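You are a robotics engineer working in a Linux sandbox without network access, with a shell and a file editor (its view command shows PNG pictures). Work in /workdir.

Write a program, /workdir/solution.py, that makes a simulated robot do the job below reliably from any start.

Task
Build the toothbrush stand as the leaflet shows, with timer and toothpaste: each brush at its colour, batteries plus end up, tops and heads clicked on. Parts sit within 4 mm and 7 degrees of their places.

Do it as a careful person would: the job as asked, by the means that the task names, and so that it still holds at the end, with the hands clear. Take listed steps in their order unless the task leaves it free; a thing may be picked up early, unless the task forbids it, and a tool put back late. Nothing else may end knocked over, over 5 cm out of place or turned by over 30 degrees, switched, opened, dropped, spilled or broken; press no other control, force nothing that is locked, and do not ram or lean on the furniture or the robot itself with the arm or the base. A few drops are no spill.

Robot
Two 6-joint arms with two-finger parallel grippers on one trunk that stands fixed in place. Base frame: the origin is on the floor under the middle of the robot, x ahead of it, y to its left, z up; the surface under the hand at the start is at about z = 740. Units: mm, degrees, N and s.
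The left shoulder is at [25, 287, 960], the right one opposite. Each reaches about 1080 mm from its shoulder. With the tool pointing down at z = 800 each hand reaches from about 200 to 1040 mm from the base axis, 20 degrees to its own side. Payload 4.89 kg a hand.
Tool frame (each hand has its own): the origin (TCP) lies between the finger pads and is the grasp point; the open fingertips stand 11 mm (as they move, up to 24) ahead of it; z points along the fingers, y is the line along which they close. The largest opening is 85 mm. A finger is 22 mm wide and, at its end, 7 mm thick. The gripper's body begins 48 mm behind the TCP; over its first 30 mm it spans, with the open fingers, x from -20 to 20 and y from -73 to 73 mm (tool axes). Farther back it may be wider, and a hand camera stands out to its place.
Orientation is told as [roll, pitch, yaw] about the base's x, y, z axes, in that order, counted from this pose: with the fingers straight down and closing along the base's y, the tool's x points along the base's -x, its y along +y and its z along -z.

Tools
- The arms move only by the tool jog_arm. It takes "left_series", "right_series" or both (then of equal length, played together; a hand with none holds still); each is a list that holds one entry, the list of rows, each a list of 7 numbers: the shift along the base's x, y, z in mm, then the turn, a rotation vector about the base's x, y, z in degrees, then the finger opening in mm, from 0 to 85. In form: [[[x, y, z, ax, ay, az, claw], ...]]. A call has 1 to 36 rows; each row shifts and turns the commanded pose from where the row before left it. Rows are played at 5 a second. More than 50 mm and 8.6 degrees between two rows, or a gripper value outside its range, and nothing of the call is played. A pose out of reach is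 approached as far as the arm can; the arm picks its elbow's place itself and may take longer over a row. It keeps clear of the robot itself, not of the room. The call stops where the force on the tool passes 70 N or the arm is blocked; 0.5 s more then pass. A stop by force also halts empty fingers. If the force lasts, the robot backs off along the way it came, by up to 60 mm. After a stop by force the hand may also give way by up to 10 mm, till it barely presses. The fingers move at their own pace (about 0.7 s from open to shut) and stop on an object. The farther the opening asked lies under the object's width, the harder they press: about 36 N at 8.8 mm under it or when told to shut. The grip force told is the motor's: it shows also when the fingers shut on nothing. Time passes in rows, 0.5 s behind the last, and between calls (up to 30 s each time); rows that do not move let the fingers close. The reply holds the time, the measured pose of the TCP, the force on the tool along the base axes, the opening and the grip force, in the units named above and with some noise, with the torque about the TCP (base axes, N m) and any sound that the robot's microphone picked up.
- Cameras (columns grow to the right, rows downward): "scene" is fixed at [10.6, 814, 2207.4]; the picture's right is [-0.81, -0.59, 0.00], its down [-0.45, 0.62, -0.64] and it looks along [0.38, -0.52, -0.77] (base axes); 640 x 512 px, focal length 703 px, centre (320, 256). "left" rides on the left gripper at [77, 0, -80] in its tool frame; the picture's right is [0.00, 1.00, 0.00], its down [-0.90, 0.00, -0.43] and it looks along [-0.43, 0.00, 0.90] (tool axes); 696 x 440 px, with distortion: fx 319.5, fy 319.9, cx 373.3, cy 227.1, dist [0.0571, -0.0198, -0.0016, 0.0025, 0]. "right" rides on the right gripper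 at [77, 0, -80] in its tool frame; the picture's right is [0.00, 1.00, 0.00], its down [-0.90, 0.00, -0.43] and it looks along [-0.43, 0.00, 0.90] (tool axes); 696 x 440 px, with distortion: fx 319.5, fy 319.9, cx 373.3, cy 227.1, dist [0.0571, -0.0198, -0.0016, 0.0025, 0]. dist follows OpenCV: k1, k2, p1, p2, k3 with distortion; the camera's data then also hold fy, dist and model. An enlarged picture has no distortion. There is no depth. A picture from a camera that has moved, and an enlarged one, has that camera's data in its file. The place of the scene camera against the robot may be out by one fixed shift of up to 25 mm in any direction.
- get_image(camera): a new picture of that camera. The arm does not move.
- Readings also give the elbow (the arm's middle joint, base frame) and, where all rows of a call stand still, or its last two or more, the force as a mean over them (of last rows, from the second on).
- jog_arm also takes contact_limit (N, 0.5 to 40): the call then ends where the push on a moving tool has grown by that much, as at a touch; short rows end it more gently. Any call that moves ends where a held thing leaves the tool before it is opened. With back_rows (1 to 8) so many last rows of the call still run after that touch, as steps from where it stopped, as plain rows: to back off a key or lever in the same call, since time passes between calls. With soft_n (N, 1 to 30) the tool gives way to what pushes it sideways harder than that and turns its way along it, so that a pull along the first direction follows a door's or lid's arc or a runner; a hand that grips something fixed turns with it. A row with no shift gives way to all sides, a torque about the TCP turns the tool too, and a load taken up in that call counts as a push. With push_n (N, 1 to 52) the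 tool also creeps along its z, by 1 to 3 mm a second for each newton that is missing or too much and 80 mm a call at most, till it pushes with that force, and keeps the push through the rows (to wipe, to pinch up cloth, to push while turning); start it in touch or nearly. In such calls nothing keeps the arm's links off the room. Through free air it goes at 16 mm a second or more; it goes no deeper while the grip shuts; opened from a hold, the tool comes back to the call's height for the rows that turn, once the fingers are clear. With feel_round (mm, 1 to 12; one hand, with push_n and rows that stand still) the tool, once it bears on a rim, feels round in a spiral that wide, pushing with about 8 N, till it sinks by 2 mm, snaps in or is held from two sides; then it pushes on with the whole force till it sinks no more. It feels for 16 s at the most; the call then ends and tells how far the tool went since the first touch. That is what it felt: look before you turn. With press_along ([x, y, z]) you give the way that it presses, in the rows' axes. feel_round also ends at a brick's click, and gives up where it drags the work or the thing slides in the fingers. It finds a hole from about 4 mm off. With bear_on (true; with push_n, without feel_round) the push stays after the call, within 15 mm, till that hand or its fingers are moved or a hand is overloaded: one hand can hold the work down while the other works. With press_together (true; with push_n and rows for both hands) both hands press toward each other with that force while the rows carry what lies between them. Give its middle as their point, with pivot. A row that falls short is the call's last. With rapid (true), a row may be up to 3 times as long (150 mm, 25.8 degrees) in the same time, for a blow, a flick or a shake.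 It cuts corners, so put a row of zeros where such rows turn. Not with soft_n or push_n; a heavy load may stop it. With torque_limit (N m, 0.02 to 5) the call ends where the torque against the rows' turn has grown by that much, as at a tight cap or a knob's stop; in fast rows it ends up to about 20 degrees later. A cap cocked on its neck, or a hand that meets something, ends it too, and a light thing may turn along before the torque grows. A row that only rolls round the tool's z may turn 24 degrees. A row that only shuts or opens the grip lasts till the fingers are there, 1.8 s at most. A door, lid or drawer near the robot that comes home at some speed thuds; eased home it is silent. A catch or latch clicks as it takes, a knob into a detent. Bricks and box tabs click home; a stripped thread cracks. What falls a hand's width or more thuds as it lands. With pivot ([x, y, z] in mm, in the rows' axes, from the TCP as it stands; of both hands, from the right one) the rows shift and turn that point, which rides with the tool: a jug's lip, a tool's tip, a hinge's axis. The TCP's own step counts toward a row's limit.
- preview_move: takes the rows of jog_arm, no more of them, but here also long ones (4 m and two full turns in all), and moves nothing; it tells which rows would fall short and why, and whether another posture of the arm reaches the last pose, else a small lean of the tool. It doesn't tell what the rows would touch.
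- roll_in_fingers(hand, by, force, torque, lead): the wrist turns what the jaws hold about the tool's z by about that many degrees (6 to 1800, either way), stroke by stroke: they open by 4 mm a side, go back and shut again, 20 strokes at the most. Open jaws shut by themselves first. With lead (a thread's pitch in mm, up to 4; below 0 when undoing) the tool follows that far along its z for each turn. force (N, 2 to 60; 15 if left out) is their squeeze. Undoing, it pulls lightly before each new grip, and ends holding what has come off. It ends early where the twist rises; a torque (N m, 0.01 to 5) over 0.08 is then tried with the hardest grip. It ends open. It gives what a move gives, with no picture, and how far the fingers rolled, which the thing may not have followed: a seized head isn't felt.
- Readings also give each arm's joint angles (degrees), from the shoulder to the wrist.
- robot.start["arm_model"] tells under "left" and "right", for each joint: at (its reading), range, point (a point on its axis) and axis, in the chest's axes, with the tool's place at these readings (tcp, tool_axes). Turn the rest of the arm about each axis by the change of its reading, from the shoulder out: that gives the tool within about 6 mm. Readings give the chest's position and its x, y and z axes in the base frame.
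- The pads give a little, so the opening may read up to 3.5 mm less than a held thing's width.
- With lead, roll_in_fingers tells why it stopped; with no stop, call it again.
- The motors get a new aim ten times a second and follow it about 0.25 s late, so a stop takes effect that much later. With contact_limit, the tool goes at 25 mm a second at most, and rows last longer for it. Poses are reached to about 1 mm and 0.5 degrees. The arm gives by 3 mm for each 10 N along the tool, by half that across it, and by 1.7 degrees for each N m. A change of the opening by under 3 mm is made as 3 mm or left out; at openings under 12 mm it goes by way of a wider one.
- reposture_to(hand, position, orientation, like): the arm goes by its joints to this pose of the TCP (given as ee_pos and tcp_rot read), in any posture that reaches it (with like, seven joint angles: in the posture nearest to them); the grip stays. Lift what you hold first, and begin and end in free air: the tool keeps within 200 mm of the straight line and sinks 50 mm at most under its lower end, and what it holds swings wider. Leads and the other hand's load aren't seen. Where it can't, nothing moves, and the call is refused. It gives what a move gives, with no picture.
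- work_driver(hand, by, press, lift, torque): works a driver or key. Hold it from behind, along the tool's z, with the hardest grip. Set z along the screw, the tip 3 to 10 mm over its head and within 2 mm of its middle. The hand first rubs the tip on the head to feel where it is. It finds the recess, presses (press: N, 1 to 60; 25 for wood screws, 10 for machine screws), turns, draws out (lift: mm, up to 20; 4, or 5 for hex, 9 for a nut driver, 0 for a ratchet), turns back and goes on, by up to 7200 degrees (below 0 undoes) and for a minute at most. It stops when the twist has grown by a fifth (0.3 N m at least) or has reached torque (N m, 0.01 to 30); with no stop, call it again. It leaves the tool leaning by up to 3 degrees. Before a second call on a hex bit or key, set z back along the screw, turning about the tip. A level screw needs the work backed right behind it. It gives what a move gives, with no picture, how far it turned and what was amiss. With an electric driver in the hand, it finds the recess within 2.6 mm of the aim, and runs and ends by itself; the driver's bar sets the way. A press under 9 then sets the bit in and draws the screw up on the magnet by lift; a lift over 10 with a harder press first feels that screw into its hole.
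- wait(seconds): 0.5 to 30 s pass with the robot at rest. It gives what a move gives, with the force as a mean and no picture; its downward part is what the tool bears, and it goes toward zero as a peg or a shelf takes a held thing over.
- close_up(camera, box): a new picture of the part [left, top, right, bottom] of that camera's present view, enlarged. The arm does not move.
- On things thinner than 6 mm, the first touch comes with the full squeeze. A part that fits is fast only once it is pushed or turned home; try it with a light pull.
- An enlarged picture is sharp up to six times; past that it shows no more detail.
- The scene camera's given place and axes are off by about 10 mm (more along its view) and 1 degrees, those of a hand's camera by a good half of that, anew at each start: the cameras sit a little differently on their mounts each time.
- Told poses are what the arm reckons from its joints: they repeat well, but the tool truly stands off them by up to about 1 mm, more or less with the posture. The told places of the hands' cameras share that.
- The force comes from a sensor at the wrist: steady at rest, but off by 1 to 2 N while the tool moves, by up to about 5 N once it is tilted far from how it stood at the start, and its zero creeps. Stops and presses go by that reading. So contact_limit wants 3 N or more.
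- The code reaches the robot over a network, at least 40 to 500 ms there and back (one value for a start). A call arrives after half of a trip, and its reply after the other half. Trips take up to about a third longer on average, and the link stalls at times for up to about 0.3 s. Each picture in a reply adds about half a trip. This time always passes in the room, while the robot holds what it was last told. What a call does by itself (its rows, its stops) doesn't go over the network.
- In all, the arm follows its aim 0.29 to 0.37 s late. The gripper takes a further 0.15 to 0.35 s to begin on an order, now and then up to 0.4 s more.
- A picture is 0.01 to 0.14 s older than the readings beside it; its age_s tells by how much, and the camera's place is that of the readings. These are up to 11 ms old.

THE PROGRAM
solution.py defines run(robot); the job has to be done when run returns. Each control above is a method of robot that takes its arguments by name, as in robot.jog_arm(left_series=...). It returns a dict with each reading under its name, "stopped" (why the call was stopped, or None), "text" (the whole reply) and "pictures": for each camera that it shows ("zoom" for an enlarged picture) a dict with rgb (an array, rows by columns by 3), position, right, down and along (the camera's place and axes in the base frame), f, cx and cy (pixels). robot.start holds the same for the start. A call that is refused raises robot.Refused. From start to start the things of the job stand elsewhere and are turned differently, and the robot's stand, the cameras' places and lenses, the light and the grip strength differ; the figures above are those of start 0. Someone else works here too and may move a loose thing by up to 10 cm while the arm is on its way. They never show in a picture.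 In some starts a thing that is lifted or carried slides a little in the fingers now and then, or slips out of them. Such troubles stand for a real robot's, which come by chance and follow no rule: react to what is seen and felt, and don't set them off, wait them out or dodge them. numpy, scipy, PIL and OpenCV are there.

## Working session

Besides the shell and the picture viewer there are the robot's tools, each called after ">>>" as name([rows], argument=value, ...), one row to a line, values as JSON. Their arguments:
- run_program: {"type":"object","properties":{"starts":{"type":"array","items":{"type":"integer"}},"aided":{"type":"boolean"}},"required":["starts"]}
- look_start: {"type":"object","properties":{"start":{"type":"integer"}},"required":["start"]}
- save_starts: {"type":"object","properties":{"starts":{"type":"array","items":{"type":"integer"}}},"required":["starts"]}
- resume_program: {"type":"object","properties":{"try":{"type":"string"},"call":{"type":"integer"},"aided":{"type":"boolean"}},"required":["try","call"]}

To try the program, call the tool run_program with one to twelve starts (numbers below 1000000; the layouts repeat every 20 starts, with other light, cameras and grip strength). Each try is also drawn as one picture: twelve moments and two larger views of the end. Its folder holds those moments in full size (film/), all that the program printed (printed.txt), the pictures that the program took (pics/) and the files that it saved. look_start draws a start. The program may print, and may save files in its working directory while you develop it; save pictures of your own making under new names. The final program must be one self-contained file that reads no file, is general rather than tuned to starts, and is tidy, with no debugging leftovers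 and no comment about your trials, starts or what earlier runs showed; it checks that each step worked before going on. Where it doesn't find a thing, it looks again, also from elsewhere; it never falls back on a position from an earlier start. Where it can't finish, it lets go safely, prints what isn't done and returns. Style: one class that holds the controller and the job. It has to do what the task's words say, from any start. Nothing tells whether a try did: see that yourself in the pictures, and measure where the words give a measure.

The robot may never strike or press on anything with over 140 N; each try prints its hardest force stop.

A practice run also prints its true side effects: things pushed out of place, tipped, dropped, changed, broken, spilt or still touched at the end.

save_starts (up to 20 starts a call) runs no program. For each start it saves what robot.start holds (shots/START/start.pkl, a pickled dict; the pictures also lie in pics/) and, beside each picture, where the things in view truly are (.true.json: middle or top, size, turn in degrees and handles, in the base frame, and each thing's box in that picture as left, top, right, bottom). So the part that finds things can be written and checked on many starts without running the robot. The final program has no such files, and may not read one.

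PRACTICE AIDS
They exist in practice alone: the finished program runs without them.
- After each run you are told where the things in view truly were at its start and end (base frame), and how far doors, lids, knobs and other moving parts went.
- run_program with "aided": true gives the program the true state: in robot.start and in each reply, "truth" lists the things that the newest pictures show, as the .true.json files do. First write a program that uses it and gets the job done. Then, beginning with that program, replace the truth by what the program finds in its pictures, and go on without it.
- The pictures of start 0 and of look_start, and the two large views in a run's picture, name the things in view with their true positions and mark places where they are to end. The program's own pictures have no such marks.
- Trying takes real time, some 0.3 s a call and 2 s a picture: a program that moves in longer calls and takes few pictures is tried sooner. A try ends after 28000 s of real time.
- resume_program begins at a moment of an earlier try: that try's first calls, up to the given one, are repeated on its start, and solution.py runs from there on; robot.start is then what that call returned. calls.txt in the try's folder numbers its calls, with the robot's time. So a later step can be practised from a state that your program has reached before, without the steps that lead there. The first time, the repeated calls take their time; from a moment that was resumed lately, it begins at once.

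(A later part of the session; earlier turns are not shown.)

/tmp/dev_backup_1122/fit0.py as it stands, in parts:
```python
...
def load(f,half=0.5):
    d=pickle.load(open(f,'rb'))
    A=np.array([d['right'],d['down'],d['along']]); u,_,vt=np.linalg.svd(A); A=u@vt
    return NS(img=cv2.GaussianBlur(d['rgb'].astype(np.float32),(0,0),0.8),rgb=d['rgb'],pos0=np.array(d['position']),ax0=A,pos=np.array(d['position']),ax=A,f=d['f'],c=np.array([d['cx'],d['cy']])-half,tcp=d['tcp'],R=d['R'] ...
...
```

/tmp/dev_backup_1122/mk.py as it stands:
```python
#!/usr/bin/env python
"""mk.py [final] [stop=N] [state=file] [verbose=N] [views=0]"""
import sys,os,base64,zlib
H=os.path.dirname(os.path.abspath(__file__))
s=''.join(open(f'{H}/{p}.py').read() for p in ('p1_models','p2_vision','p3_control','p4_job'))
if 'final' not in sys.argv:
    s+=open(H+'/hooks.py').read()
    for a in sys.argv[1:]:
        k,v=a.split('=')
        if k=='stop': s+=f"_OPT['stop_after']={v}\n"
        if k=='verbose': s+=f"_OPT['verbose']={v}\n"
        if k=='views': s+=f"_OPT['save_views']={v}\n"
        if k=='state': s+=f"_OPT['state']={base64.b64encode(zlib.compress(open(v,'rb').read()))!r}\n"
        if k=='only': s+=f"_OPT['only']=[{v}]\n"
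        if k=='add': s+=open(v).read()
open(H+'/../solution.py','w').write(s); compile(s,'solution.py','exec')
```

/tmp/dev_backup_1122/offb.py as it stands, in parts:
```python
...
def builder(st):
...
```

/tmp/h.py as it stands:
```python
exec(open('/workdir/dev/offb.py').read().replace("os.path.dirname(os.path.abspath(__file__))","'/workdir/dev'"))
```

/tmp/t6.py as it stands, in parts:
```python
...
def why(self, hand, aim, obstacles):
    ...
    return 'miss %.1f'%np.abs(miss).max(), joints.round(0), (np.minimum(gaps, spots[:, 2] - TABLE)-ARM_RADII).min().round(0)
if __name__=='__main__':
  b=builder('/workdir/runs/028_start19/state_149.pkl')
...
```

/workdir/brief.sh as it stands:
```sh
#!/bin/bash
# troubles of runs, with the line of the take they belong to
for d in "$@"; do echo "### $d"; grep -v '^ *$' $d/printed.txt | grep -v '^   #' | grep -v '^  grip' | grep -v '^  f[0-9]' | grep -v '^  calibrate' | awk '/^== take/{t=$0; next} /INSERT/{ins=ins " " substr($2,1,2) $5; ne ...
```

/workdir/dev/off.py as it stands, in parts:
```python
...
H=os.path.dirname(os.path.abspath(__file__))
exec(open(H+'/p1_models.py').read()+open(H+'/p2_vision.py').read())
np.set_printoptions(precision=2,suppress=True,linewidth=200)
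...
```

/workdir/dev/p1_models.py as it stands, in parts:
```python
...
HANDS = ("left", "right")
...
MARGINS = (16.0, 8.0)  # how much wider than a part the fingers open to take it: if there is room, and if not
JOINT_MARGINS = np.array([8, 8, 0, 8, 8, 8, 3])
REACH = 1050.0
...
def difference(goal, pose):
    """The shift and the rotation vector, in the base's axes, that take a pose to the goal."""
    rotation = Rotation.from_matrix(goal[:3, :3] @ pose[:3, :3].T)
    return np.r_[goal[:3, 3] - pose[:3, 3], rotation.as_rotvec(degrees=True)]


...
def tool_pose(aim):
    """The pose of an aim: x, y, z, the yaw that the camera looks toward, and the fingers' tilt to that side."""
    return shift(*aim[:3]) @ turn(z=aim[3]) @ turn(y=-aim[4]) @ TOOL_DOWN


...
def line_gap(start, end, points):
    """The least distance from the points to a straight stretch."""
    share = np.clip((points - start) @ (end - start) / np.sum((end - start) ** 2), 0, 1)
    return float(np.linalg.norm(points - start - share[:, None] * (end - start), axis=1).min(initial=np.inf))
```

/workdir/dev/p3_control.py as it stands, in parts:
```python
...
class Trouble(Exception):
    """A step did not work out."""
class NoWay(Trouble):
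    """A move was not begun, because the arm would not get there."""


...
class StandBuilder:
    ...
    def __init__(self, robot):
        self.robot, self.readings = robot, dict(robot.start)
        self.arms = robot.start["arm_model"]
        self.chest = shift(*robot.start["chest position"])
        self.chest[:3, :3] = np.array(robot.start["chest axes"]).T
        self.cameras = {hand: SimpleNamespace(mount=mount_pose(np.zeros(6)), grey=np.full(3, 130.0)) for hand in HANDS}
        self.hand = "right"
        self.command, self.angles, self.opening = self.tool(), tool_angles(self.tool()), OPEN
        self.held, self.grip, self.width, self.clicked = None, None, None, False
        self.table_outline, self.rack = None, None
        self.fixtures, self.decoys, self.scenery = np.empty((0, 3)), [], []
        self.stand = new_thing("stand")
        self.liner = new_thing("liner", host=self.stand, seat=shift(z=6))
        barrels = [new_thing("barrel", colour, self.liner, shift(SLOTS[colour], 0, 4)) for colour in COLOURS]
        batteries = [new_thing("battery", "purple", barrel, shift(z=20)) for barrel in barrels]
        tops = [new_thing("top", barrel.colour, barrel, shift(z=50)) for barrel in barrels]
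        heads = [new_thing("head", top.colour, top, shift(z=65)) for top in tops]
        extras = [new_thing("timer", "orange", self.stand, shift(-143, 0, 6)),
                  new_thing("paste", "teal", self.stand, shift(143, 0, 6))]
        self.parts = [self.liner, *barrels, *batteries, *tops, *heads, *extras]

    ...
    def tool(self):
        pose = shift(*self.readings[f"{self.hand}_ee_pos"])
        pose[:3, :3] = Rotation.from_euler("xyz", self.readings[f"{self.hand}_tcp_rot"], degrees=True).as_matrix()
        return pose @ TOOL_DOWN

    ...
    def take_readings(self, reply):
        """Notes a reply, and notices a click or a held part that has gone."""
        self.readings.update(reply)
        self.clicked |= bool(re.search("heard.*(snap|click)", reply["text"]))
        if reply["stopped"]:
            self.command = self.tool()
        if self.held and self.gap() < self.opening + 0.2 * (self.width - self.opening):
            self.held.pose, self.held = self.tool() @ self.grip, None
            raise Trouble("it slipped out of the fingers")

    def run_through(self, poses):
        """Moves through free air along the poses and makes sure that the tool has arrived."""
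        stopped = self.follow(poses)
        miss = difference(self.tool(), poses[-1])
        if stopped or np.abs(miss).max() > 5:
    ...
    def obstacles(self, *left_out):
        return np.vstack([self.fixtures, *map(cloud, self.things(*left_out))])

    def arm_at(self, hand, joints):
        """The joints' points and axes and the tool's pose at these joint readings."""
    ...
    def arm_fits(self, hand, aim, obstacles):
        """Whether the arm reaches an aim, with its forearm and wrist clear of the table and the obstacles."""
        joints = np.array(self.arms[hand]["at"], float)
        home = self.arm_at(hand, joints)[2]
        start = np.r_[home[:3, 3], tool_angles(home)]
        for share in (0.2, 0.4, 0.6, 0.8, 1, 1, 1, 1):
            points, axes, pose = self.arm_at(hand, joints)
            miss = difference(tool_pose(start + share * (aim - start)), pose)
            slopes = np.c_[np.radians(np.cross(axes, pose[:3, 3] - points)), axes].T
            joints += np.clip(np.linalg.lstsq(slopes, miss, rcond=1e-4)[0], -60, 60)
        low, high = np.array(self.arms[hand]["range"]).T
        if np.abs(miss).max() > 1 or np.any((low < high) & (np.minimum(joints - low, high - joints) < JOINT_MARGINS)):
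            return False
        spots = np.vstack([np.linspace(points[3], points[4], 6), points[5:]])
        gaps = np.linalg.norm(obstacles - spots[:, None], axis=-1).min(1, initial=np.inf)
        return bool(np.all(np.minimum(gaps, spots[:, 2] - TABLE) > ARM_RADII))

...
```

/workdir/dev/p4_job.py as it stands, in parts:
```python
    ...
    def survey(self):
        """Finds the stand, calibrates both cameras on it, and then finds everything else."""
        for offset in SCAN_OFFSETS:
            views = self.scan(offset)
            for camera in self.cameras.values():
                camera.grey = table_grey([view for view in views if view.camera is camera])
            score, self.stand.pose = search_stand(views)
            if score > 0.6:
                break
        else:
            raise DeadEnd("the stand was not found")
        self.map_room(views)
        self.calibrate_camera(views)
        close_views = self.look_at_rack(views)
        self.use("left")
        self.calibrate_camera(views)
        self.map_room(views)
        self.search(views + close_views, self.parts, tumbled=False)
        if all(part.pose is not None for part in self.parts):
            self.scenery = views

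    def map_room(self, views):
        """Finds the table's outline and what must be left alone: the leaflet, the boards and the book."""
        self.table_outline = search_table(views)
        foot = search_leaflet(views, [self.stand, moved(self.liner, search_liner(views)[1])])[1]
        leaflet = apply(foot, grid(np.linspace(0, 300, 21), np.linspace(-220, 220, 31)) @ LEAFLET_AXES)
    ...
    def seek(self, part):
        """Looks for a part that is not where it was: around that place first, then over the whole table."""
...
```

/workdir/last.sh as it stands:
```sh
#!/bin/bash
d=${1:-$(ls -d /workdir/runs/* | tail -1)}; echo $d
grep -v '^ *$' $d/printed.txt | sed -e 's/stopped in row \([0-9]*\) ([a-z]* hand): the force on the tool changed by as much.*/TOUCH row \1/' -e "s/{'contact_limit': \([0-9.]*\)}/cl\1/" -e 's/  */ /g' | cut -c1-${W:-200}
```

>>> run_program(starts=[114], aided=true)

```text
start 114: the program ran to its end; ended at 40 s after 20 calls; force stops 0; side effects: none; picture: runs/031_start114/film.png
truly, at the start (base frame, mm): stone stand middle [573.0, 47.0, 753.0], turned -96.0 degrees; white liner middle [440.0, -7.0, 756.0], turned -71.0 degrees; red brush barrel middle [469.0, 210.0, 769.0], turned 11.0 degrees; brush battery middle [384.0, 198.0, 765.0], turned -107.0 degrees; yellow brush barrel middle [613.0, 499.0, 769.0], turned 109.0 degrees; brush battery middle [392.0, 301.0, 765.0], turned 144.0 degrees; green brush barrel middle [513.0, 519.0, 769.0], turned -62.0 degrees; brush battery middle [661.0, 168.0, 765.0], turned 88.0 degrees; blue brush barrel middle [725.0, 440.0, 769.0], turned -74.0 degrees; brush battery middle [672.0, 204.0, 765.0], turned 17.0 degrees; sand timer middle [468.0, 315.0, 782.0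], turned -11.0 degrees; mint toothpaste middle [377.0, -245.0, 800.0], turned 9.0 degrees; red motor top middle [488.0, -296.0, 751.0], turned -49.0 degrees; red brush head middle [673.0, -339.0, 789.0], turned -78.0 degrees; yellow motor top middle [471.0, -392.0, 751.0], turned 165.0 degrees; yellow brush head middle [664.0, -295.0, 789.0], turned -78.0 degrees
truly, at the end (base frame, mm): stone stand middle [573.0, 47.0, 753.0], turned -96.0 degrees; white liner middle [440.0, -7.0, 756.0], turned -71.0 degrees; red brush barrel middle [469.0, 210.0, 769.0], turned 11.0 degrees; yellow brush barrel middle [613.0, 499.0, 769.0], turned 109.0 degrees; green brush barrel middle [513.0, 519.0, 769.0], turned -62.0 degrees; brush battery middle [661.0, 168.0, 765.0], turned 88.0 degrees; blue brush barrel middle [725.0, 440.0, 769.0], turned -74.0 degrees; brush battery middle [672.0, 204.0, 765.0], turned 17.0 degrees; sand timer middle [468.0, 315.0, 782.0], turned -11.0 degrees; mint toothpaste middle [377.0, -245.0, 800.0], turned 9.0 degrees; red motor top middle [488.0, -296.0, 751.0], turned -49.0 degrees; yellow motor top middle [471.0, -392.0, 751.0], turned 165.0 degrees; green motor top middle [480.0, -194.0, 751.0], turned -84.0 degrees; blue motor top middle [563.0, -232.0, 751.0], turned -121.0 degrees; peg holder middle [662.0, -273.0, 753.0], turned -78.0 degrees; battery holder middle [638.0, 375.0, 750.0], turned -90.0 degrees
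```

```bash
cd /workdir; W=330 ./last.sh | head -40
```

```text
/workdir/runs/031_start114
480.8 -395 -15.6 -45 [-15.2, 31.9, 0.0, 103.5, 90.3, 89.8, 0.3] every row is in reach
 #4 t8.9 r n6 d[ 0. 0. -28.03] cl8 -> [480.7, -395.1, 771.4] [-0.1, 45.1, -15.6] F[0.6, -0.3, -0.3] o39.6/0.1 
[480.7, -395.1, 771.4] [-15.3, 34.8, 0.0, 104.1, 93.9, 89.8, 0.3]
480.8 -440 -15.6 -45 [-19.5, 32.3, 0.0, 102.8, 90.1, 92.9, -2.7] every row is in reach
 #9 t18.1 r n6 d[ 0. 0. -28.03] cl8 -> [481.1, -439.7, 771.8] [-0.1, 45.1, -15.6] F[0.5, -0.4, -0.3] o39.6/0.1 
[481.1, -439.7, 771.8] [-19.5, 35.1, 0.0, 103.5, 93.6, 92.9, -2.7]
430 -440 0 -45 [-16.4, 27.4, 0.0, 111.8, 95.5, 101.5, -11.8] every row is in reach
 #14 t27.2 r n6 d[ 0. 0. -28.06] cl8 -> [429.6, -439.8, 771.6] [0.0, 44.9, 0.0] F[1.1, 0.0, 0.4] o39.6/0.1 
[429.6, -439.8, 771.6] [-16.4, 30.6, 0.0, 112.5, 99.4, 101.5, -11.8]
430 -440 0 0 [-24.5, 6.6, 0.0, 143.4, 149.9, 89.7, -24.6] every row is in reach
 #19 t37.6 r n6 d[ 0. 0. -28.09] cl8 -> [429.9, -440.1, 771.4] [0.3, 0.0, 0.1] F[0.2, -0.1, 0.6] o39.6/0.0 
[429.9, -440.1, 771.4] [-24.5, 12.6, 0.0, 144.5, 156.9, 89.7, -24.6]
wall 31 
```

```bash
cd /workdir; cat > /tmp/t8.py <<'EOF'
exec(open('/tmp/t6.py').read().replace("__name__=='__main__'","False"))
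b=builder('/workdir/runs/029_start114/state_309.pkl')
for a,l in (([480.8,-395,787,-15.6,45],'limit'),([503.6,-412.6,767.1,-15.2,45],'ok'),([478.7,-411.9,768.4,-17.4,35],'ok'),([330,-395,782,0,0],'limit'),([380,-200,782,0,45],'limit'),([330,-500,767,0,0],'ok'),([330,-300,767,0,0],'ok'),([480,-300,767,0,45],'ok'),([430,-200,767,0,45],'ok'),([430,-300,867,0,45],'bad'),([480,-500,867,0,45],'bad'),([480,-395,867,0,45],'bad'),([330,-200,867,0,45],'bad')):
    r=why(b,'right',np.array(a),b.obstacles()); P=b.arm_at('right',r[1])[0]; T=b.arm_at('right',r[1])[2]
    print(l,a,r[1], 'wrist-upperarm', [round(line_gap(P[2],P[3],P[k][None])) for k in (4,5,6)], 'to base', np.linalg.norm(P[4:]-P[0],axis=1).round(0),'horiz',np.linalg.norm((P[4:]-P[0])[:,:2],axis=1).round(0), P[6].round(0))
EOF
python /tmp/t8.py
```

```text
limit [480.8, -395, 787, -15.6, 45] [-15.  47.  -0. 156. 248.  91.   1.] wrist-upperarm [191, 160, 260] to base [173. 219. 335.] horiz [158. 207. 327.] [ 383. -370.  889.]
ok [503.6, -412.6, 767.1, -15.2, 45] [-18.  51.  -0. 152. 247.  88.  -2.] wrist-upperarm [210, 185, 280] to base [200. 241. 360.] horiz [177. 222. 347.] [ 405. -388.  864.]
ok [478.7, -411.9, 768.4, -17.4, 35] [-18.  39.  -0. 155. 228.  90.  -0.] wrist-upperarm [196, 167, 293] to base [180. 224. 348.] horiz [173. 218. 339.] [ 397. -389.  883.]
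limit [330, -395, 782, 0, 0] [-24.  -2.   0. 159. 157.  90. -24.] wrist-upperarm [177, 141, 241] to base [153. 203. 276.] horiz [139. 193. 273.] [ 332. -395.  924.]
limit [380, -200, 782, 0, 45] [ 26.  48.  -0. 156. 246. 108.  19.] wrist-upperarm [191, 160, 255] to base [173. 219. 321.] horiz [157. 206. 312.] [ 279. -198.  883.]
ok [330, -500, 767, 0, 0] [-45.   4.   0. 159. 163.  90. -45.] wrist-upperarm [177, 141, 250] to base [153. 203. 283.] horiz [144. 197. 279.] [ 327. -498.  909.]
ok [330, -300, 767, 0, 0] [ -3.   6.  -0. 156. 162.  90.  -3.] wrist-upperarm [191, 160, 270] to base [173. 219. 302.] horiz [166. 213. 297.] [ 332. -300.  910.]
ok [480, -300, 767, 0, 45] [ -3.  52.   0. 153. 249.  88.  -2.] wrist-upperarm [206, 179, 272] to base [194. 235. 353.] horiz [169. 216. 340.] [ 377. -299.  864.]
ok [430, -200, 767, 0, 45] [ 21.  49.   0. 150. 242. 105.  15.] wrist-upperarm [220, 197, 290] to base [214. 252. 362.] horiz [193. 235. 349.] [ 331. -200.  866.]
bad [430, -300, 867, 0, 45] [ -4.  20.  -0. 164. 229.  87.  -3.] wrist-upperarm [155, 109, 243] to base [119. 179. 294.] horiz [118. 179. 294.] [ 328. -299.  969.]
bad [480, -500, 867, 0, 45] [-49.  14.  -0. 160. 208.  58. -39.] wrist-upperarm [173, 135, 273] to base [146. 198. 332.] horiz [144. 197. 332.] [ 381. -504.  968.]
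bad [480, -395, 867, 0, 45] [-27.  18.   0. 161. 221.  72. -20.] wrist-upperarm [168, 128, 265] to base [139. 193. 322.] horiz [138. 192. 322.] [ 381. -398.  969.]
bad [330, -200, 867, 0, 45] [ 32.  18.  -0. 163. 221. 112.  24.] wrist-upperarm [159, 115, 247] to base [125. 183. 278.] horiz [125. 183. 278.] [ 230. -200.  966.]
```

```bash
cd /workdir/dev; python - <<'EOF'
def sub(f,a,b,n=1):
    s=open(f).read(); assert s.count(a)==n,(f,a,s.count(a)); open(f,'w').write(s.replace(a,b))
sub('p1_models.py','JOINT_MARGINS = np.array([8, 8, 0, 8, 8, 8, 3])','JOINT_MARGINS = np.array([8, 8, 0, 11, 8, 8, 3])')
sub('p3_control.py','''        self.table_outline, self.rack = None, None
''','''        self.table_outline, self.rack, self.unreached = None, None, {hand: [] for hand in HANDS}
''')
sub('p3_control.py','''        """Notes a reply, and notices a click or a held part that has gone."""''','''        """Notes a reply, and notices a click, a held part that has gone, or a pose that the arm would not go to."""''')
sub('p3_control.py','''            raise Trouble("it slipped out of the fingers")
''','''            raise Trouble("it slipped out of the fingers")
        if "out of reach" in reply["text"] and np.abs(difference(self.command, self.tool())).max() > 4:
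            self.unreached[self.hand].append(self.command)
            self.command = self.tool()
            raise NoWay(f"the {self.hand} arm does not reach there")
''')
sub('p3_control.py','''    """A move was not begun, because the arm would not get there."""''','''    """The arm cannot get there."""''')
sub('p3_control.py','''        joints = np.array(self.arms[hand]["at"], float)
''','''        if any(np.all(np.abs(difference(pose, tool_pose(aim))) < [25, 25, 25, 8, 8, 8]) for pose in self.unreached[hand]):
            return False
        joints = np.array(self.arms[hand]["at"], float)
''')
sub('p4_job.py','''            self.scenery = views
''','''            self.scenery = views
        with contextlib.suppress(DeadEnd):
            for part in self.parts:
                if part.pose is None:
                    self.seek(part)
''')
EOF
python mk.py && echo ok
```

```text
ok
```

>>> run_program(starts=[118,121,122,123,125,128], aided=true)

```text
start 118: the program ran to its end; ended at 1207 s after 591 calls; force stops 0; side effects: none; picture: runs/032_start118/film.png
truly, at the start (base frame, mm): stone stand middle [573.0, -29.0, 753.0], turned -95.0 degrees; white liner middle [424.0, -83.0, 756.0], turned -72.0 degrees; red brush barrel middle [467.0, 128.0, 769.0], turned 69.0 degrees; brush battery middle [380.0, 99.0, 765.0], turned -172.0 degrees; yellow brush barrel middle [544.0, 183.0, 769.0], turned 125.0 degrees; brush battery middle [738.0, 67.0, 765.0], turned 91.0 degrees; green brush barrel middle [415.0, 187.0, 769.0], turned 83.0 degrees; brush battery middle [746.0, 11.0, 765.0], turned 136.0 degrees; blue brush barrel middle [756.0, 231.0, 769.0], turned -118.0 degrees; brush battery middle [517.0, 355.0, 765.0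], turned 42.0 degrees; sand timer middle [367.0, 333.0, 782.0], turned -129.0 degrees; mint toothpaste middle [409.0, -241.0, 800.0], turned 148.0 degrees; red motor top middle [499.0, -337.0, 751.0], turned 30.0 degrees; red brush head middle [674.0, -429.0, 789.0], turned -91.0 degrees; yellow motor top middle [537.0, -498.0, 751.0], turned 175.0 degrees; yellow brush head middle [675.0, -385.0, 789.0], turned -91.0 degrees
truly, at the end (base frame, mm): stone stand middle [573.0, -29.0, 753.0], turned -95.0 degrees; white liner middle [572.0, -29.0, 762.0], turned -95.0 degrees; red brush barrel middle [580.0, 54.0, 779.0], turned 62.0 degrees; yellow brush barrel middle [575.0, -1.0, 779.0], turned -141.0 degrees; brush battery middle [579.0, 54.0, 795.0], turned 86.0 degrees; green brush barrel middle [570.0, -56.0, 779.0], turned 121.0 degrees; brush battery middle [574.0, -1.0, 795.0], turned 129.0 degrees; blue brush barrel middle [565.0, -111.0, 779.0], turned -75.0 degrees; brush battery middle [565.0, -111.0, 795.0], turned 44.0 degrees; sand timer middle [586.0, 114.0, 788.0], turned 166.0 degrees; mint toothpaste middle [559.0, -171.0, 806.0], turned 84.0 degrees; red motor top middle [580.0, 54.0, 842.0], turned -126.0 degrees; red brush head middle [577.0, 54.0, 902.0], turned -95.0 degrees; yellow motor top middle [575.0, -1.0, 842.0], turned 130.0 degrees; yellow brush head middle [572.0, -1.0, 902.0], turned -95.0 degrees; green motor top middle [570.0, -56.0, 842.0], turned 176.0 degrees

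start 121: the program ran to its end; ended at 1097 s after 566 calls; force stops 0; side effects: none; picture: runs/032_start121/film.png
truly, at the start (base frame, mm): stone stand middle [560.0, -17.0, 753.0], turned -88.0 degrees; white liner middle [398.0, 19.0, 756.0], turned 94.0 degrees; red brush barrel middle [401.0, 317.0, 769.0], turned 169.0 degrees; brush battery middle [542.0, 218.0, 765.0], turned -115.0 degrees; yellow brush barrel middle [443.0, 234.0, 769.0], turned 6.0 degrees; brush battery middle [372.0, 177.0, 765.0], turned 178.0 degrees; green brush barrel middle [640.0, 56.0, 769.0], turned -134.0 degrees; brush battery middle [394.0, 253.0, 765.0], turned 44.0 degrees; blue brush barrel middle [466.0, 14.0, 769.0], turned 156.0 degrees; brush battery middle [630.0, 479.0, 765.0], turned -24.0 degrees; sand timer middle [433.0, 185.0, 782.0], turned 127.0 degrees; mint toothpaste middle [401.0, -226.0, 800.0], turned 162.0 degrees; red motor top middle [446.0, -312.0, 751.0], turned -111.0 degrees; red brush head middle [647.0, -409.0, 789.0], turned -88.0 degrees; yellow motor top middle [464.0, -551.0, 751.0], turned 152.0 degrees; yellow brush head middle [646.0, -365.0, 789.0], turned -88.0 degrees
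truly, at the end (base frame, mm): stone stand middle [560.0, -17.0, 753.0], turned -88.0 degrees; white liner middle [560.0, -17.0, 762.0], turned 92.0 degrees; red brush barrel middle [557.0, 66.0, 779.0], turned 171.0 degrees; brush battery middle [559.0, 11.0, 795.0], turned -104.0 degrees; yellow brush barrel middle [559.0, 11.0, 779.0], turned 38.0 degrees; green brush barrel middle [561.0, -44.0, 779.0], turned -180.0 degrees; blue brush barrel middle [563.0, -99.0, 779.0], turned 111.0 degrees; brush battery middle [557.0, 66.0, 795.0], turned -8.0 degrees; sand timer middle [554.0, 126.0, 788.0], turned 69.0 degrees; mint toothpaste middle [566.0, -161.0, 806.0], turned 90.0 degrees; red motor top middle [557.0, 66.0, 842.0], turned 173.0 degrees; red brush head middle [555.0, 66.0, 902.0], turned -88.0 degrees; yellow motor top middle [559.0, 11.0, 842.0], turned -43.0 degrees; yellow brush head middle [557.0, 11.0, 902.0], turned -88.0 degrees; green motor top middle [561.0, -44.0, 842.0], turned -149.0 degrees; green brush head middle [559.0, -45.0, 902.0], turned -88.0 degrees

start 122: the program ran to its end; ended at 1371 s after 641 calls; force stops 0; side effects: none; picture: runs/032_start122/film.png
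truly, at the start (base frame, mm): stone stand middle [525.0, -99.0, 753.0], turned -91.0 degrees; white liner middle [426.0, -179.0, 756.0], turned 86.0 degrees; red brush barrel middle [653.0, 100.0, 769.0], turned 166.0 degrees; brush battery middle [601.0, 312.0, 765.0], turned 17.0 degrees; yellow brush barrel middle [659.0, 34.0, 769.0], turned 154.0 degrees; brush battery middle [603.0, -37.0, 765.0], turned 60.0 degrees; green brush barrel middle [494.0, 161.0, 769.0], turned -135.0 degrees; brush battery middle [838.0, 135.0, 765.0], turned 51.0 degrees; blue brush barrel middle [736.0, 56.0, 769.0], turned -165.0 degrees; brush battery middle [613.0, 273.0, 765.0], turned 110.0 degrees; sand timer middle [435.0, -30.0, 782.0], turned 161.0 degrees; mint toothpaste middle [498.0, -332.0, 800.0], turned 2.0 degrees; red motor top middle [600.0, -316.0, 781.0], turned -91.0 degrees; red brush head middle [728.0, -531.0, 789.0], turned -82.0 degrees; yellow motor top middle [590.0, -622.0, 751.0], turned -122.0 degrees; yellow brush head middle [721.0, -488.0, 789.0], turned -82.0 degrees
truly, at the end (base frame, mm): stone stand middle [525.0, -99.0, 753.0], turned -91.0 degrees; white liner middle [525.0, -99.0, 762.0], turned 89.0 degrees; red brush barrel middle [526.0, -17.0, 779.0], turned -176.0 degrees; brush battery middle [524.0, -126.0, 795.0], turned 15.0 degrees; yellow brush barrel middle [526.0, -71.0, 779.0], turned -162.0 degrees; brush battery middle [525.0, -71.0, 795.0], turned 58.0 degrees; green brush barrel middle [525.0, -126.0, 779.0], turned -178.0 degrees; brush battery middle [526.0, -17.0, 795.0], turned 39.0 degrees; blue brush barrel middle [524.0, -181.0, 779.0], turned -122.0 degrees; brush battery middle [524.0, -181.0, 795.0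], turned -130.0 degrees; sand timer middle [527.0, 44.0, 788.0], turned 103.0 degrees; mint toothpaste middle [523.0, -241.0, 806.0], turned 90.0 degrees; red motor top middle [526.0, -17.0, 842.0], turned -170.0 degrees; red brush head middle [524.0, -17.0, 902.0], turned -91.0 degrees; yellow motor top middle [526.0, -71.0, 842.0], turned 134.0 degrees; yellow brush head middle [523.0, -71.0, 902.0], turned -90.0 degrees

start 123: the program ran to its end; ended at 1085 s after 572 calls; force stops 0; side effects: none; picture: runs/032_start123/film.png
truly, at the start (base frame, mm): stone stand middle [573.0, -5.0, 753.0], turned -45.0 degrees; white liner middle [363.0, -76.0, 756.0], turned -93.0 degrees; red brush barrel middle [372.0, 273.0, 769.0], turned 22.0 degrees; brush battery middle [624.0, 520.0, 765.0], turned -13.0 degrees; yellow brush barrel middle [537.0, 218.0, 769.0], turned -8.0 degrees; brush battery middle [584.0, 176.0, 765.0], turned -87.0 degrees; green brush barrel middle [338.0, 177.0, 769.0], turned -12.0 degrees; brush battery middle [597.0, 481.0, 765.0], turned -49.0 degrees; blue brush barrel middle [323.0, 370.0, 769.0], turned 120.0 degrees; brush battery middle [445.0, 281.0, 765.0], turned 14.0 degrees; sand timer middle [397.0, 201.0, 782.0], turned 92.0 degrees; mint toothpaste middle [323.0, -314.0, 800.0], turned -31.0 degrees; red motor top middle [580.0, -348.0, 751.0], turned 23.0 degrees; red brush head middle [690.0, -381.0, 789.0], turned -83.0 degrees; yellow motor top middle [530.0, -510.0, 751.0], turned -95.0 degrees; yellow brush head middle [685.0, -337.0, 789.0], turned -83.0 degrees
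truly, at the end (base frame, mm): stone stand middle [573.0, -5.0, 753.0], turned -45.0 degrees; white liner middle [573.0, -4.0, 762.0], turned -45.0 degrees; red brush barrel middle [514.0, 54.0, 779.0], turned 38.0 degrees; brush battery middle [591.0, -23.0, 795.0], turned -15.0 degrees; yellow brush barrel middle [553.0, 15.0, 779.0], turned -8.0 degrees; brush battery middle [553.0, 15.0, 795.0], turned -84.0 degrees; green brush barrel middle [592.0, -23.0, 779.0], turned -13.0 degrees; brush battery middle [514.0, 54.0, 795.0], turned -64.0 degrees; blue brush barrel middle [631.0, -63.0, 779.0], turned 121.0 degrees; sand timer middle [472.0, 97.0, 788.0], turned 77.0 degrees; mint toothpaste middle [674.0, -106.0, 806.0], turned -46.0 degrees; red motor top middle [514.0, 54.0, 842.0], turned -157.0 degrees; red brush head middle [512.0, 53.0, 902.0], turned -45.0 degrees; yellow motor top middle [553.0, 15.0, 842.0], turned 179.0 degrees; yellow brush head middle [551.0, 13.0, 902.0], turned -45.0 degrees; green motor top middle [592.0, -23.0, 842.0], turned 117.0 degrees

start 125: the program ran to its end; ended at 1035 s after 558 calls; force stops 0; side effects: ws blue top on the floor; picture: runs/032_start125/film.png
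truly, at the start (base frame, mm): stone stand middle [633.0, -86.0, 753.0], turned 91.0 degrees; white liner middle [518.0, -219.0, 756.0], turned -96.0 degrees; red brush barrel middle [789.0, 18.0, 769.0], turned -46.0 degrees; brush battery middle [785.0, 108.0, 765.0], turned 152.0 degrees; yellow brush barrel middle [848.0, 20.0, 769.0], turned -143.0 degrees; brush battery middle [771.0, 58.0, 765.0], turned 94.0 degrees; green brush barrel middle [515.0, 144.0, 769.0], turned 173.0 degrees; brush battery middle [613.0, 211.0, 765.0], turned 160.0 degrees; blue brush barrel middle [673.0, 229.0, 769.0], turned -136.0 degrees; brush battery middle [488.0, -64.0, 765.0], turned 61.0 degrees; sand timer middle [559.0, 149.0, 782.0], turned -172.0 degrees; mint toothpaste middle [508.0, -390.0, 800.0], turned 97.0 degrees; red motor top middle [641.0, -481.0, 751.0], turned -62.0 degrees; red brush head middle [718.0, -483.0, 789.0], turned -121.0 degrees; yellow motor top middle [587.0, -582.0, 751.0], turned -101.0 degrees; yellow brush head middle [741.0, -445.0, 789.0], turned -121.0 degrees
truly, at the end (base frame, mm): stone stand middle [633.0, -86.0, 753.0], turned 91.0 degrees; white liner middle [632.0, -86.0, 762.0], turned -89.0 degrees; red brush barrel middle [633.0, -168.0, 779.0], turned -178.0 degrees; brush battery middle [631.0, -59.0, 795.0], turned 160.0 degrees; yellow brush barrel middle [633.0, -113.0, 779.0], turned 174.0 degrees; brush battery middle [633.0, -168.0, 795.0], turned 106.0 degrees; green brush barrel middle [631.0, -58.0, 779.0], turned -139.0 degrees; brush battery middle [632.0, -113.0, 795.0], turned 171.0 degrees; blue brush barrel middle [631.0, -3.0, 779.0], turned 179.0 degrees; brush battery middle [631.0, -3.0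, 795.0], turned 64.0 degrees; sand timer middle [559.0, 149.0, 782.0], turned -172.0 degrees; mint toothpaste middle [508.0, -390.0, 800.0], turned 97.0 degrees; red motor top middle [633.0, -168.0, 842.0], turned -166.0 degrees; red brush head middle [718.0, -483.0, 789.0], turned -121.0 degrees; yellow motor top middle [633.0, -113.0, 842.0], turned 130.0 degrees; yellow brush head middle [741.0, -445.0, 789.0], turned -121.0 degrees

start 128: the program ran to its end; ended at 1382 s after 596 calls; force stops 0; side effects: none; picture: runs/032_start128/film.png
truly, at the start (base frame, mm): stone stand middle [537.0, 38.0, 753.0], turned -85.0 degrees; white liner middle [419.0, -182.0, 756.0], turned 92.0 degrees; red brush barrel middle [488.0, 253.0, 769.0], turned 170.0 degrees; brush battery middle [692.0, 362.0, 765.0], turned 166.0 degrees; yellow brush barrel middle [579.0, 484.0, 769.0], turned 122.0 degrees; brush battery middle [533.0, 391.0, 765.0], turned -143.0 degrees; green brush barrel middle [417.0, 172.0, 769.0], turned 106.0 degrees; brush battery middle [449.0, 391.0, 765.0], turned -159.0 degrees; blue brush barrel middle [663.0, 202.0, 769.0], turned -25.0 degrees; brush battery middle [656.0, -36.0, 765.0], turned 57.0 degrees; sand timer middle [401.0, 111.0, 782.0], turned -84.0 degrees; mint toothpaste middle [362.0, -233.0, 800.0], turned -81.0 degrees; red motor top middle [538.0, -315.0, 751.0], turned 170.0 degrees; red brush head middle [621.0, -345.0, 789.0], turned -91.0 degrees; yellow motor top middle [522.0, -457.0, 751.0], turned -41.0 degrees; yellow brush head middle [622.0, -301.0, 789.0], turned -91.0 degrees
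truly, at the end (base frame, mm): stone stand middle [537.0, 38.0, 753.0], turned -85.0 degrees; white liner middle [537.0, 38.0, 762.0], turned 95.0 degrees; red brush barrel middle [531.0, 121.0, 779.0], turned -158.0 degrees; brush battery middle [531.0, 121.0, 795.0], turned 168.0 degrees; yellow brush barrel middle [535.0, 66.0, 779.0], turned 83.0 degrees; brush battery middle [540.0, 11.0, 795.0], turned -133.0 degrees; green brush barrel middle [540.0, 11.0, 779.0], turned 32.0 degrees; brush battery middle [544.0, -45.0, 795.0], turned -165.0 degrees; blue brush barrel middle [544.0, -45.0, 779.0], turned -67.0 degrees; brush battery middle [535.0, 66.0, 795.0], turned 57.0 degrees; sand timer middle [526.0, 180.0, 788.0], turned -140.0 degrees; mint toothpaste middle [548.0, -105.0, 806.0], turned -86.0 degrees; red motor top middle [531.0, 121.0, 842.0], turned -155.0 degrees; red brush head middle [528.0, 120.0, 902.0], turned -86.0 degrees; yellow motor top middle [535.0, 66.0, 842.0], turned -65.0 degrees; yellow brush head middle [533.0, 65.0, 902.0], turned -85.0 degrees
```

```bash
cd /workdir; ./brief.sh runs/032_*
```

```text
### runs/032_start118
  found line  424,-84; barr red 467,128; barr yel 544,182; barr gre 416,188; barr blu 757,231; batt pur 739,67; batt pur 747,11; batt pur 380,99; batt pur 518,355; top red 499,-338L; top yel 537,-499L
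  found head gre 678,-342
== take paste teal call 561 t 1134.1 wall 1717
The stand is complete.
wall 1793 
INS li2.7 ba-0.5 ba-0.1 ba-0.0 ba-0.6 ba0.2 ba-0.1 ba0.4 ba0.1 to-4.6 to-2.7 to-6.5 to-5.6 he-0.6 he0.0 he-0.4 he-0.4 ti-2.4 pa-0.1
### runs/032_start121
== take paste teal call 537 t 1031.0 wall 1591
The stand is complete.
wall 1670 
INS li-0.1 ba-0.3 ba-0.3 ba-0.2 ba0.3 ba0.2 ba0.0 ba-0.3 ba0.1 to-6.2 to-5.7 to-6.2 to-6.5 he-0.7 he0.1 he-0.2 he-0.3 ti-2.5 pa-0.4
### runs/032_start122
== take battery purple call 198 t 397.1 wall 552
the battery of the green brush: it slipped out of the fingers
  found batt pur 639,314L
== take battery purple call 258 t 516.8 wall 701
the battery of the blue brush: it slipped out of the fingers
  found batt pur 589,241L
== take top green call 378 t 786.0 wall 1091
the green top: it slipped out of the fingers
  found top gre 575,-293L
== take paste teal call 611 t 1298.8 wall 1906
The stand is complete.
wall 1977 
INS li-0.3 ba-0.5 ba0.1 ba0.1 ba-0.3 ba-0.0 ba0.5 ba0.8 ba0.0 to-5.6 to-6.5 to-6.2 to-6.4 he0.0 he0.2 he0.1 he0.8 ti0.1 pa1.3
### runs/032_start123
== take paste teal call 542 t 1018.0 wall 1583
The stand is complete.
wall 1655 
INS li-0.4 ba-0.1 ba-0.2 ba-0.2 ba-0.3 ba0.3 ba-0.2 ba-0.1 ba0.5 to-5.6 to-0.2 to-5.7 to-5.8 he-0.3 he-0.0 he-0.2 he-0.1 ti-0.6 pa1.2
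### runs/032_start125
== take top red call 233 t 414.1 wall 600
the red top: it slipped out of the fingers
  found top red 706,-663L
== take top yellow call 319 t 592.6 wall 862
the yellow top: it is no longer there
  found top yel 617,-669L
== take top blue call 439 t 833.0 wall 1228
the blue top: it slipped out of the fingers
  found top blu NONE
  found top blu NONE
  found top blu NONE
  found top blu NONE
Stopped: the blue top was not found
Not done: the blue top, the red head, the yellow head, the green head, the blue head, the timer, the paste
wall 1490 
INS li0.5 ba-0.3 ba-0.1 ba-0.2 ba-0.3 ba-0.1 ba-0.2 ba-0.3 ba0.5 to-5.3 to-5.2 to-4.9
### runs/032_start128
== take paste teal call 567 t 1310.2 wall 1889
The stand is complete.
wall 1960 
INS li-0.0 ba-0.0 ba-0.3 ba-0.2 ba0.1 ba-0.0 ba-0.0 ba0.1 ba0.6 to-5.3 to-5.5 to-5.4 to-5.0 he-0.1 he0.0 he0.1 he-0.2 ti-0.3 pa0.5
```

```bash
cd /workdir; for d in runs/032_start125 runs/032_start122; do W=250 ./last.sh $d | grep -B4 "it slipped" | grep -v "^--" | cut -c1-250; echo; done; W=220 ./last.sh runs/032_start125 | sed -n '/== take top blue/,/slipped/p' | head -8; python - <<'EOF'
import pickle,numpy as np
s=pickle.load(open('/workdir/runs/032_start125/state_439.pkl','rb')); print(s['rest']['table_outline'].reshape(-1,2).round().tolist())
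EOF
```

```text
 f048_grasp_top_red share 0.92 moved [-0.65 0.37 0.16 0. -0. 0.01] at [ 715.22 -657.05 752.84] vs truth [-0.29 0.75 0.95] yaw 174.9/-85.0 tilt 91.2/91
 #267 t488.1 r n6 d[ 0. 0. -29.84] cl8.0 -> [742.9, -657.8, 769.4] [0.1, -35.0, 179.8] F[0.7, 0.1, 0.7] o38.7/0.0 
 #268 t489.7 r n1 d[0. 0. 0.] -> [742.9, -657.8, 769.5] [0.1, -35.0, 179.8] F[0.4, 0.5, 0.9] o22.7/50.6 
 #269 t492.0 r n36 d[17.31 11.36 60. ] -> [743.2, -657.8, 829.6] [-0.2, -33.2, -175.7] F[-0.3, -0.1, 0.8] o0.0/40.9 heard: thud stopped in row 8 (right hand): the held thing left the tool; the commanded pose is now the meas
the red top: it slipped out of the fingers
 f081_grasp_top_blue share 0.92 moved [-0.04 -0.06 0.04 0.14 0.37 0. ] at [ 523.46 -532.19 740.04] 
 #467 t886.2 r n15 d[ 0. 0. -74.88] cl8.0 -> [523.6, -532.5, 780.3] [0.1, -0.2, 0.2] F[-0.2, -0.4, 0.6] o39.2/0.1 
 #468 t887.8 r n1 d[0. 0. 0.] -> [523.6, -532.6, 780.0] [0.1, -0.2, -0.3] F[-0.3, -0.6, 1.3] o22.7/50.7 
 #469 t892.6 r n29 d[106.47 529.15 117.9 ] -> [585.6, -223.9, 960.2] [-0.1, -0.1, -26.0] F[-0.9, -1.1, 1.1] o0.0/38.2 heard: thud, thud stopped in row 18 (right hand): the held thing left the tool; the commanded pose is now the mea
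the blue top: it slipped out of the fingers

 f036_grasp_battery_purple share 0.95 moved [ 0.08 -0.27 0.21 -0.17 -0. -0. ] at [601.24 312.36 740.21] vs truth [0.24 0.43 0.36] yaw 0.0/17.0 tilt 0.2/0
 #205 t410.3 l n6 d[ 0. 0. -26.23] cl8.0 -> [601.1, 312.6, 796.5] [0.2, 0.0, -44.8] F[0.7, 0.6, 1.0] o29.9/0.0 
 #206 t412.1 l n1 d[0. 0. 0.] -> [601.1, 312.6, 796.5] [0.2, 0.0, -44.8] F[0.7, 1.0, 1.1] o13.9/43.3 
 #207 t414.1 l n22 d[ -77.41 -438.85 114.08] -> [600.9, 311.6, 916.0] [0.2, 0.0, -44.7] F[0.4, 0.2, 0.2] o0.0/35.2 stopped in row 6 (left hand): the held thing left the tool; the commanded pose is now the measu
the battery of the green brush: it slipped out of the fingers
 f046_grasp_battery_purple share 0.98 moved [-0.01 0.14 0.05 0.03 0.24 -0. ] at [613.71 273.44 740.05] vs truth [0.82 0.42 0.2 ] yaw 0.0/110.0 tilt 0.2/0
 #265 t530.1 l n6 d[ 0. 0. -26.23] cl8.0 -> [613.9, 273.3, 796.6] [0.1, 0.3, 0.1] F[0.3, 0.3, 0.4] o29.9/0.1 
 #266 t531.9 l n1 d[0. 0. 0.] -> [613.9, 273.3, 796.6] [0.0, 0.3, 0.1] F[0.1, 0.3, 0.5] o13.9/42.5 
 #267 t534.6 l n22 d[ -90.42 -455.63 114.27] -> [606.4, 236.5, 916.4] [0.2, 0.3, 0.2] F[0.5, -0.4, -0.4] o0.0/34.6 heard: thud stopped in row 8 (left hand): the held thing left the tool; the commanded pose is now the measu
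the battery of the blue brush: it slipped out of the fingers
 f072_grasp_top_green share 0.89 moved [-0.14 0.06 -0.14 -0.01 0.28 0. ] at [ 674.12 -310.34 739.86] 
 #406 t845.7 r n15 d[ 0. 0. -75.] cl8.0 -> [674.0, -310.6, 780.3] [-0.1, 0.5, 0.0] F[-0.5, 0.8, 0.7] o38.4/0.1 
 #407 t847.2 r n1 d[0. 0. 0.] -> [673.9, -310.6, 780.0] [-0.3, 0.0, 0.0] F[-0.4, 0.1, 0.6] o22.8/42.7 
 #408 t850.0 r n15 d[-150.57 183.46 117.82] -> [624.8, -251.8, 870.0] [-0.3, 0.1, 14.5] F[0.2, 0.3, 0.1] o0.0/30.5 heard: thud stopped in row 8 (right hand): the held thing left the tool; the commanded pose is now the meas
the green top: it slipped out of the fingers

== take top blue call 439 t 833.0 wall 1228
 f077_judge_top_blue share 0.91 moved [ 0.19 0.04 0.44 -0.02 0.3 0.19] at [ 457.52 -533.38 752.74] 
 f078_grasp_top_blue share 1.00 moved [ 0.19 -0.1 0.21 -0.01 0.1 -0.01] at [ 457.71 -533.47 752.95] 
 #452 t856.5 r n6 d[ 0. 0. -29.82] cl8.0 -> [488.9, -532.2, 767.7] [0.0, 45.3, 3.1] F[0.7, -0.2, 1.2] o39.2/0.0 
 #453 t858.1 r n1 d[0. 0. 0.] -> [488.9, -532.2, 767.8] [0.0, 45.3, 3.1] F[0.9, -0.3, 1.8] o22.7/50.5 
 f079_measure_grip_top_blue share 0.77 moved [ 0.43 -0.86 1.32 0.02 -0.24 0.02] at [ 524.59 -532.35 791.31] 
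 grip True [10.14 -0.34 32.3 ] axis [-41.22 0.11 -39.81] x [-39.81 0.01 41.22] colour 0.18
 #458 t871.5 r n16 d[ 0. 0. -23.43] cl4.0 -> [507.8, -532.2, 770.7] [0.1, -45.8, 0.1] F[-1.4, -3.1, 1.4] o22.7/51.1 TOUCH row 9
[[1024.0, 8.0], [1014.0, 558.0], [1012.0, 560.0], [434.0, 560.0], [432.0, 556.0], [432.0, -868.0], [434.0, -870.0], [902.0, -870.0], [1014.0, -652.0], [1016.0, -648.0], [1018.0, -582.0], [1020.0, -504.0], [1022.0, -420.0], [1024.0, -142.0]]
```

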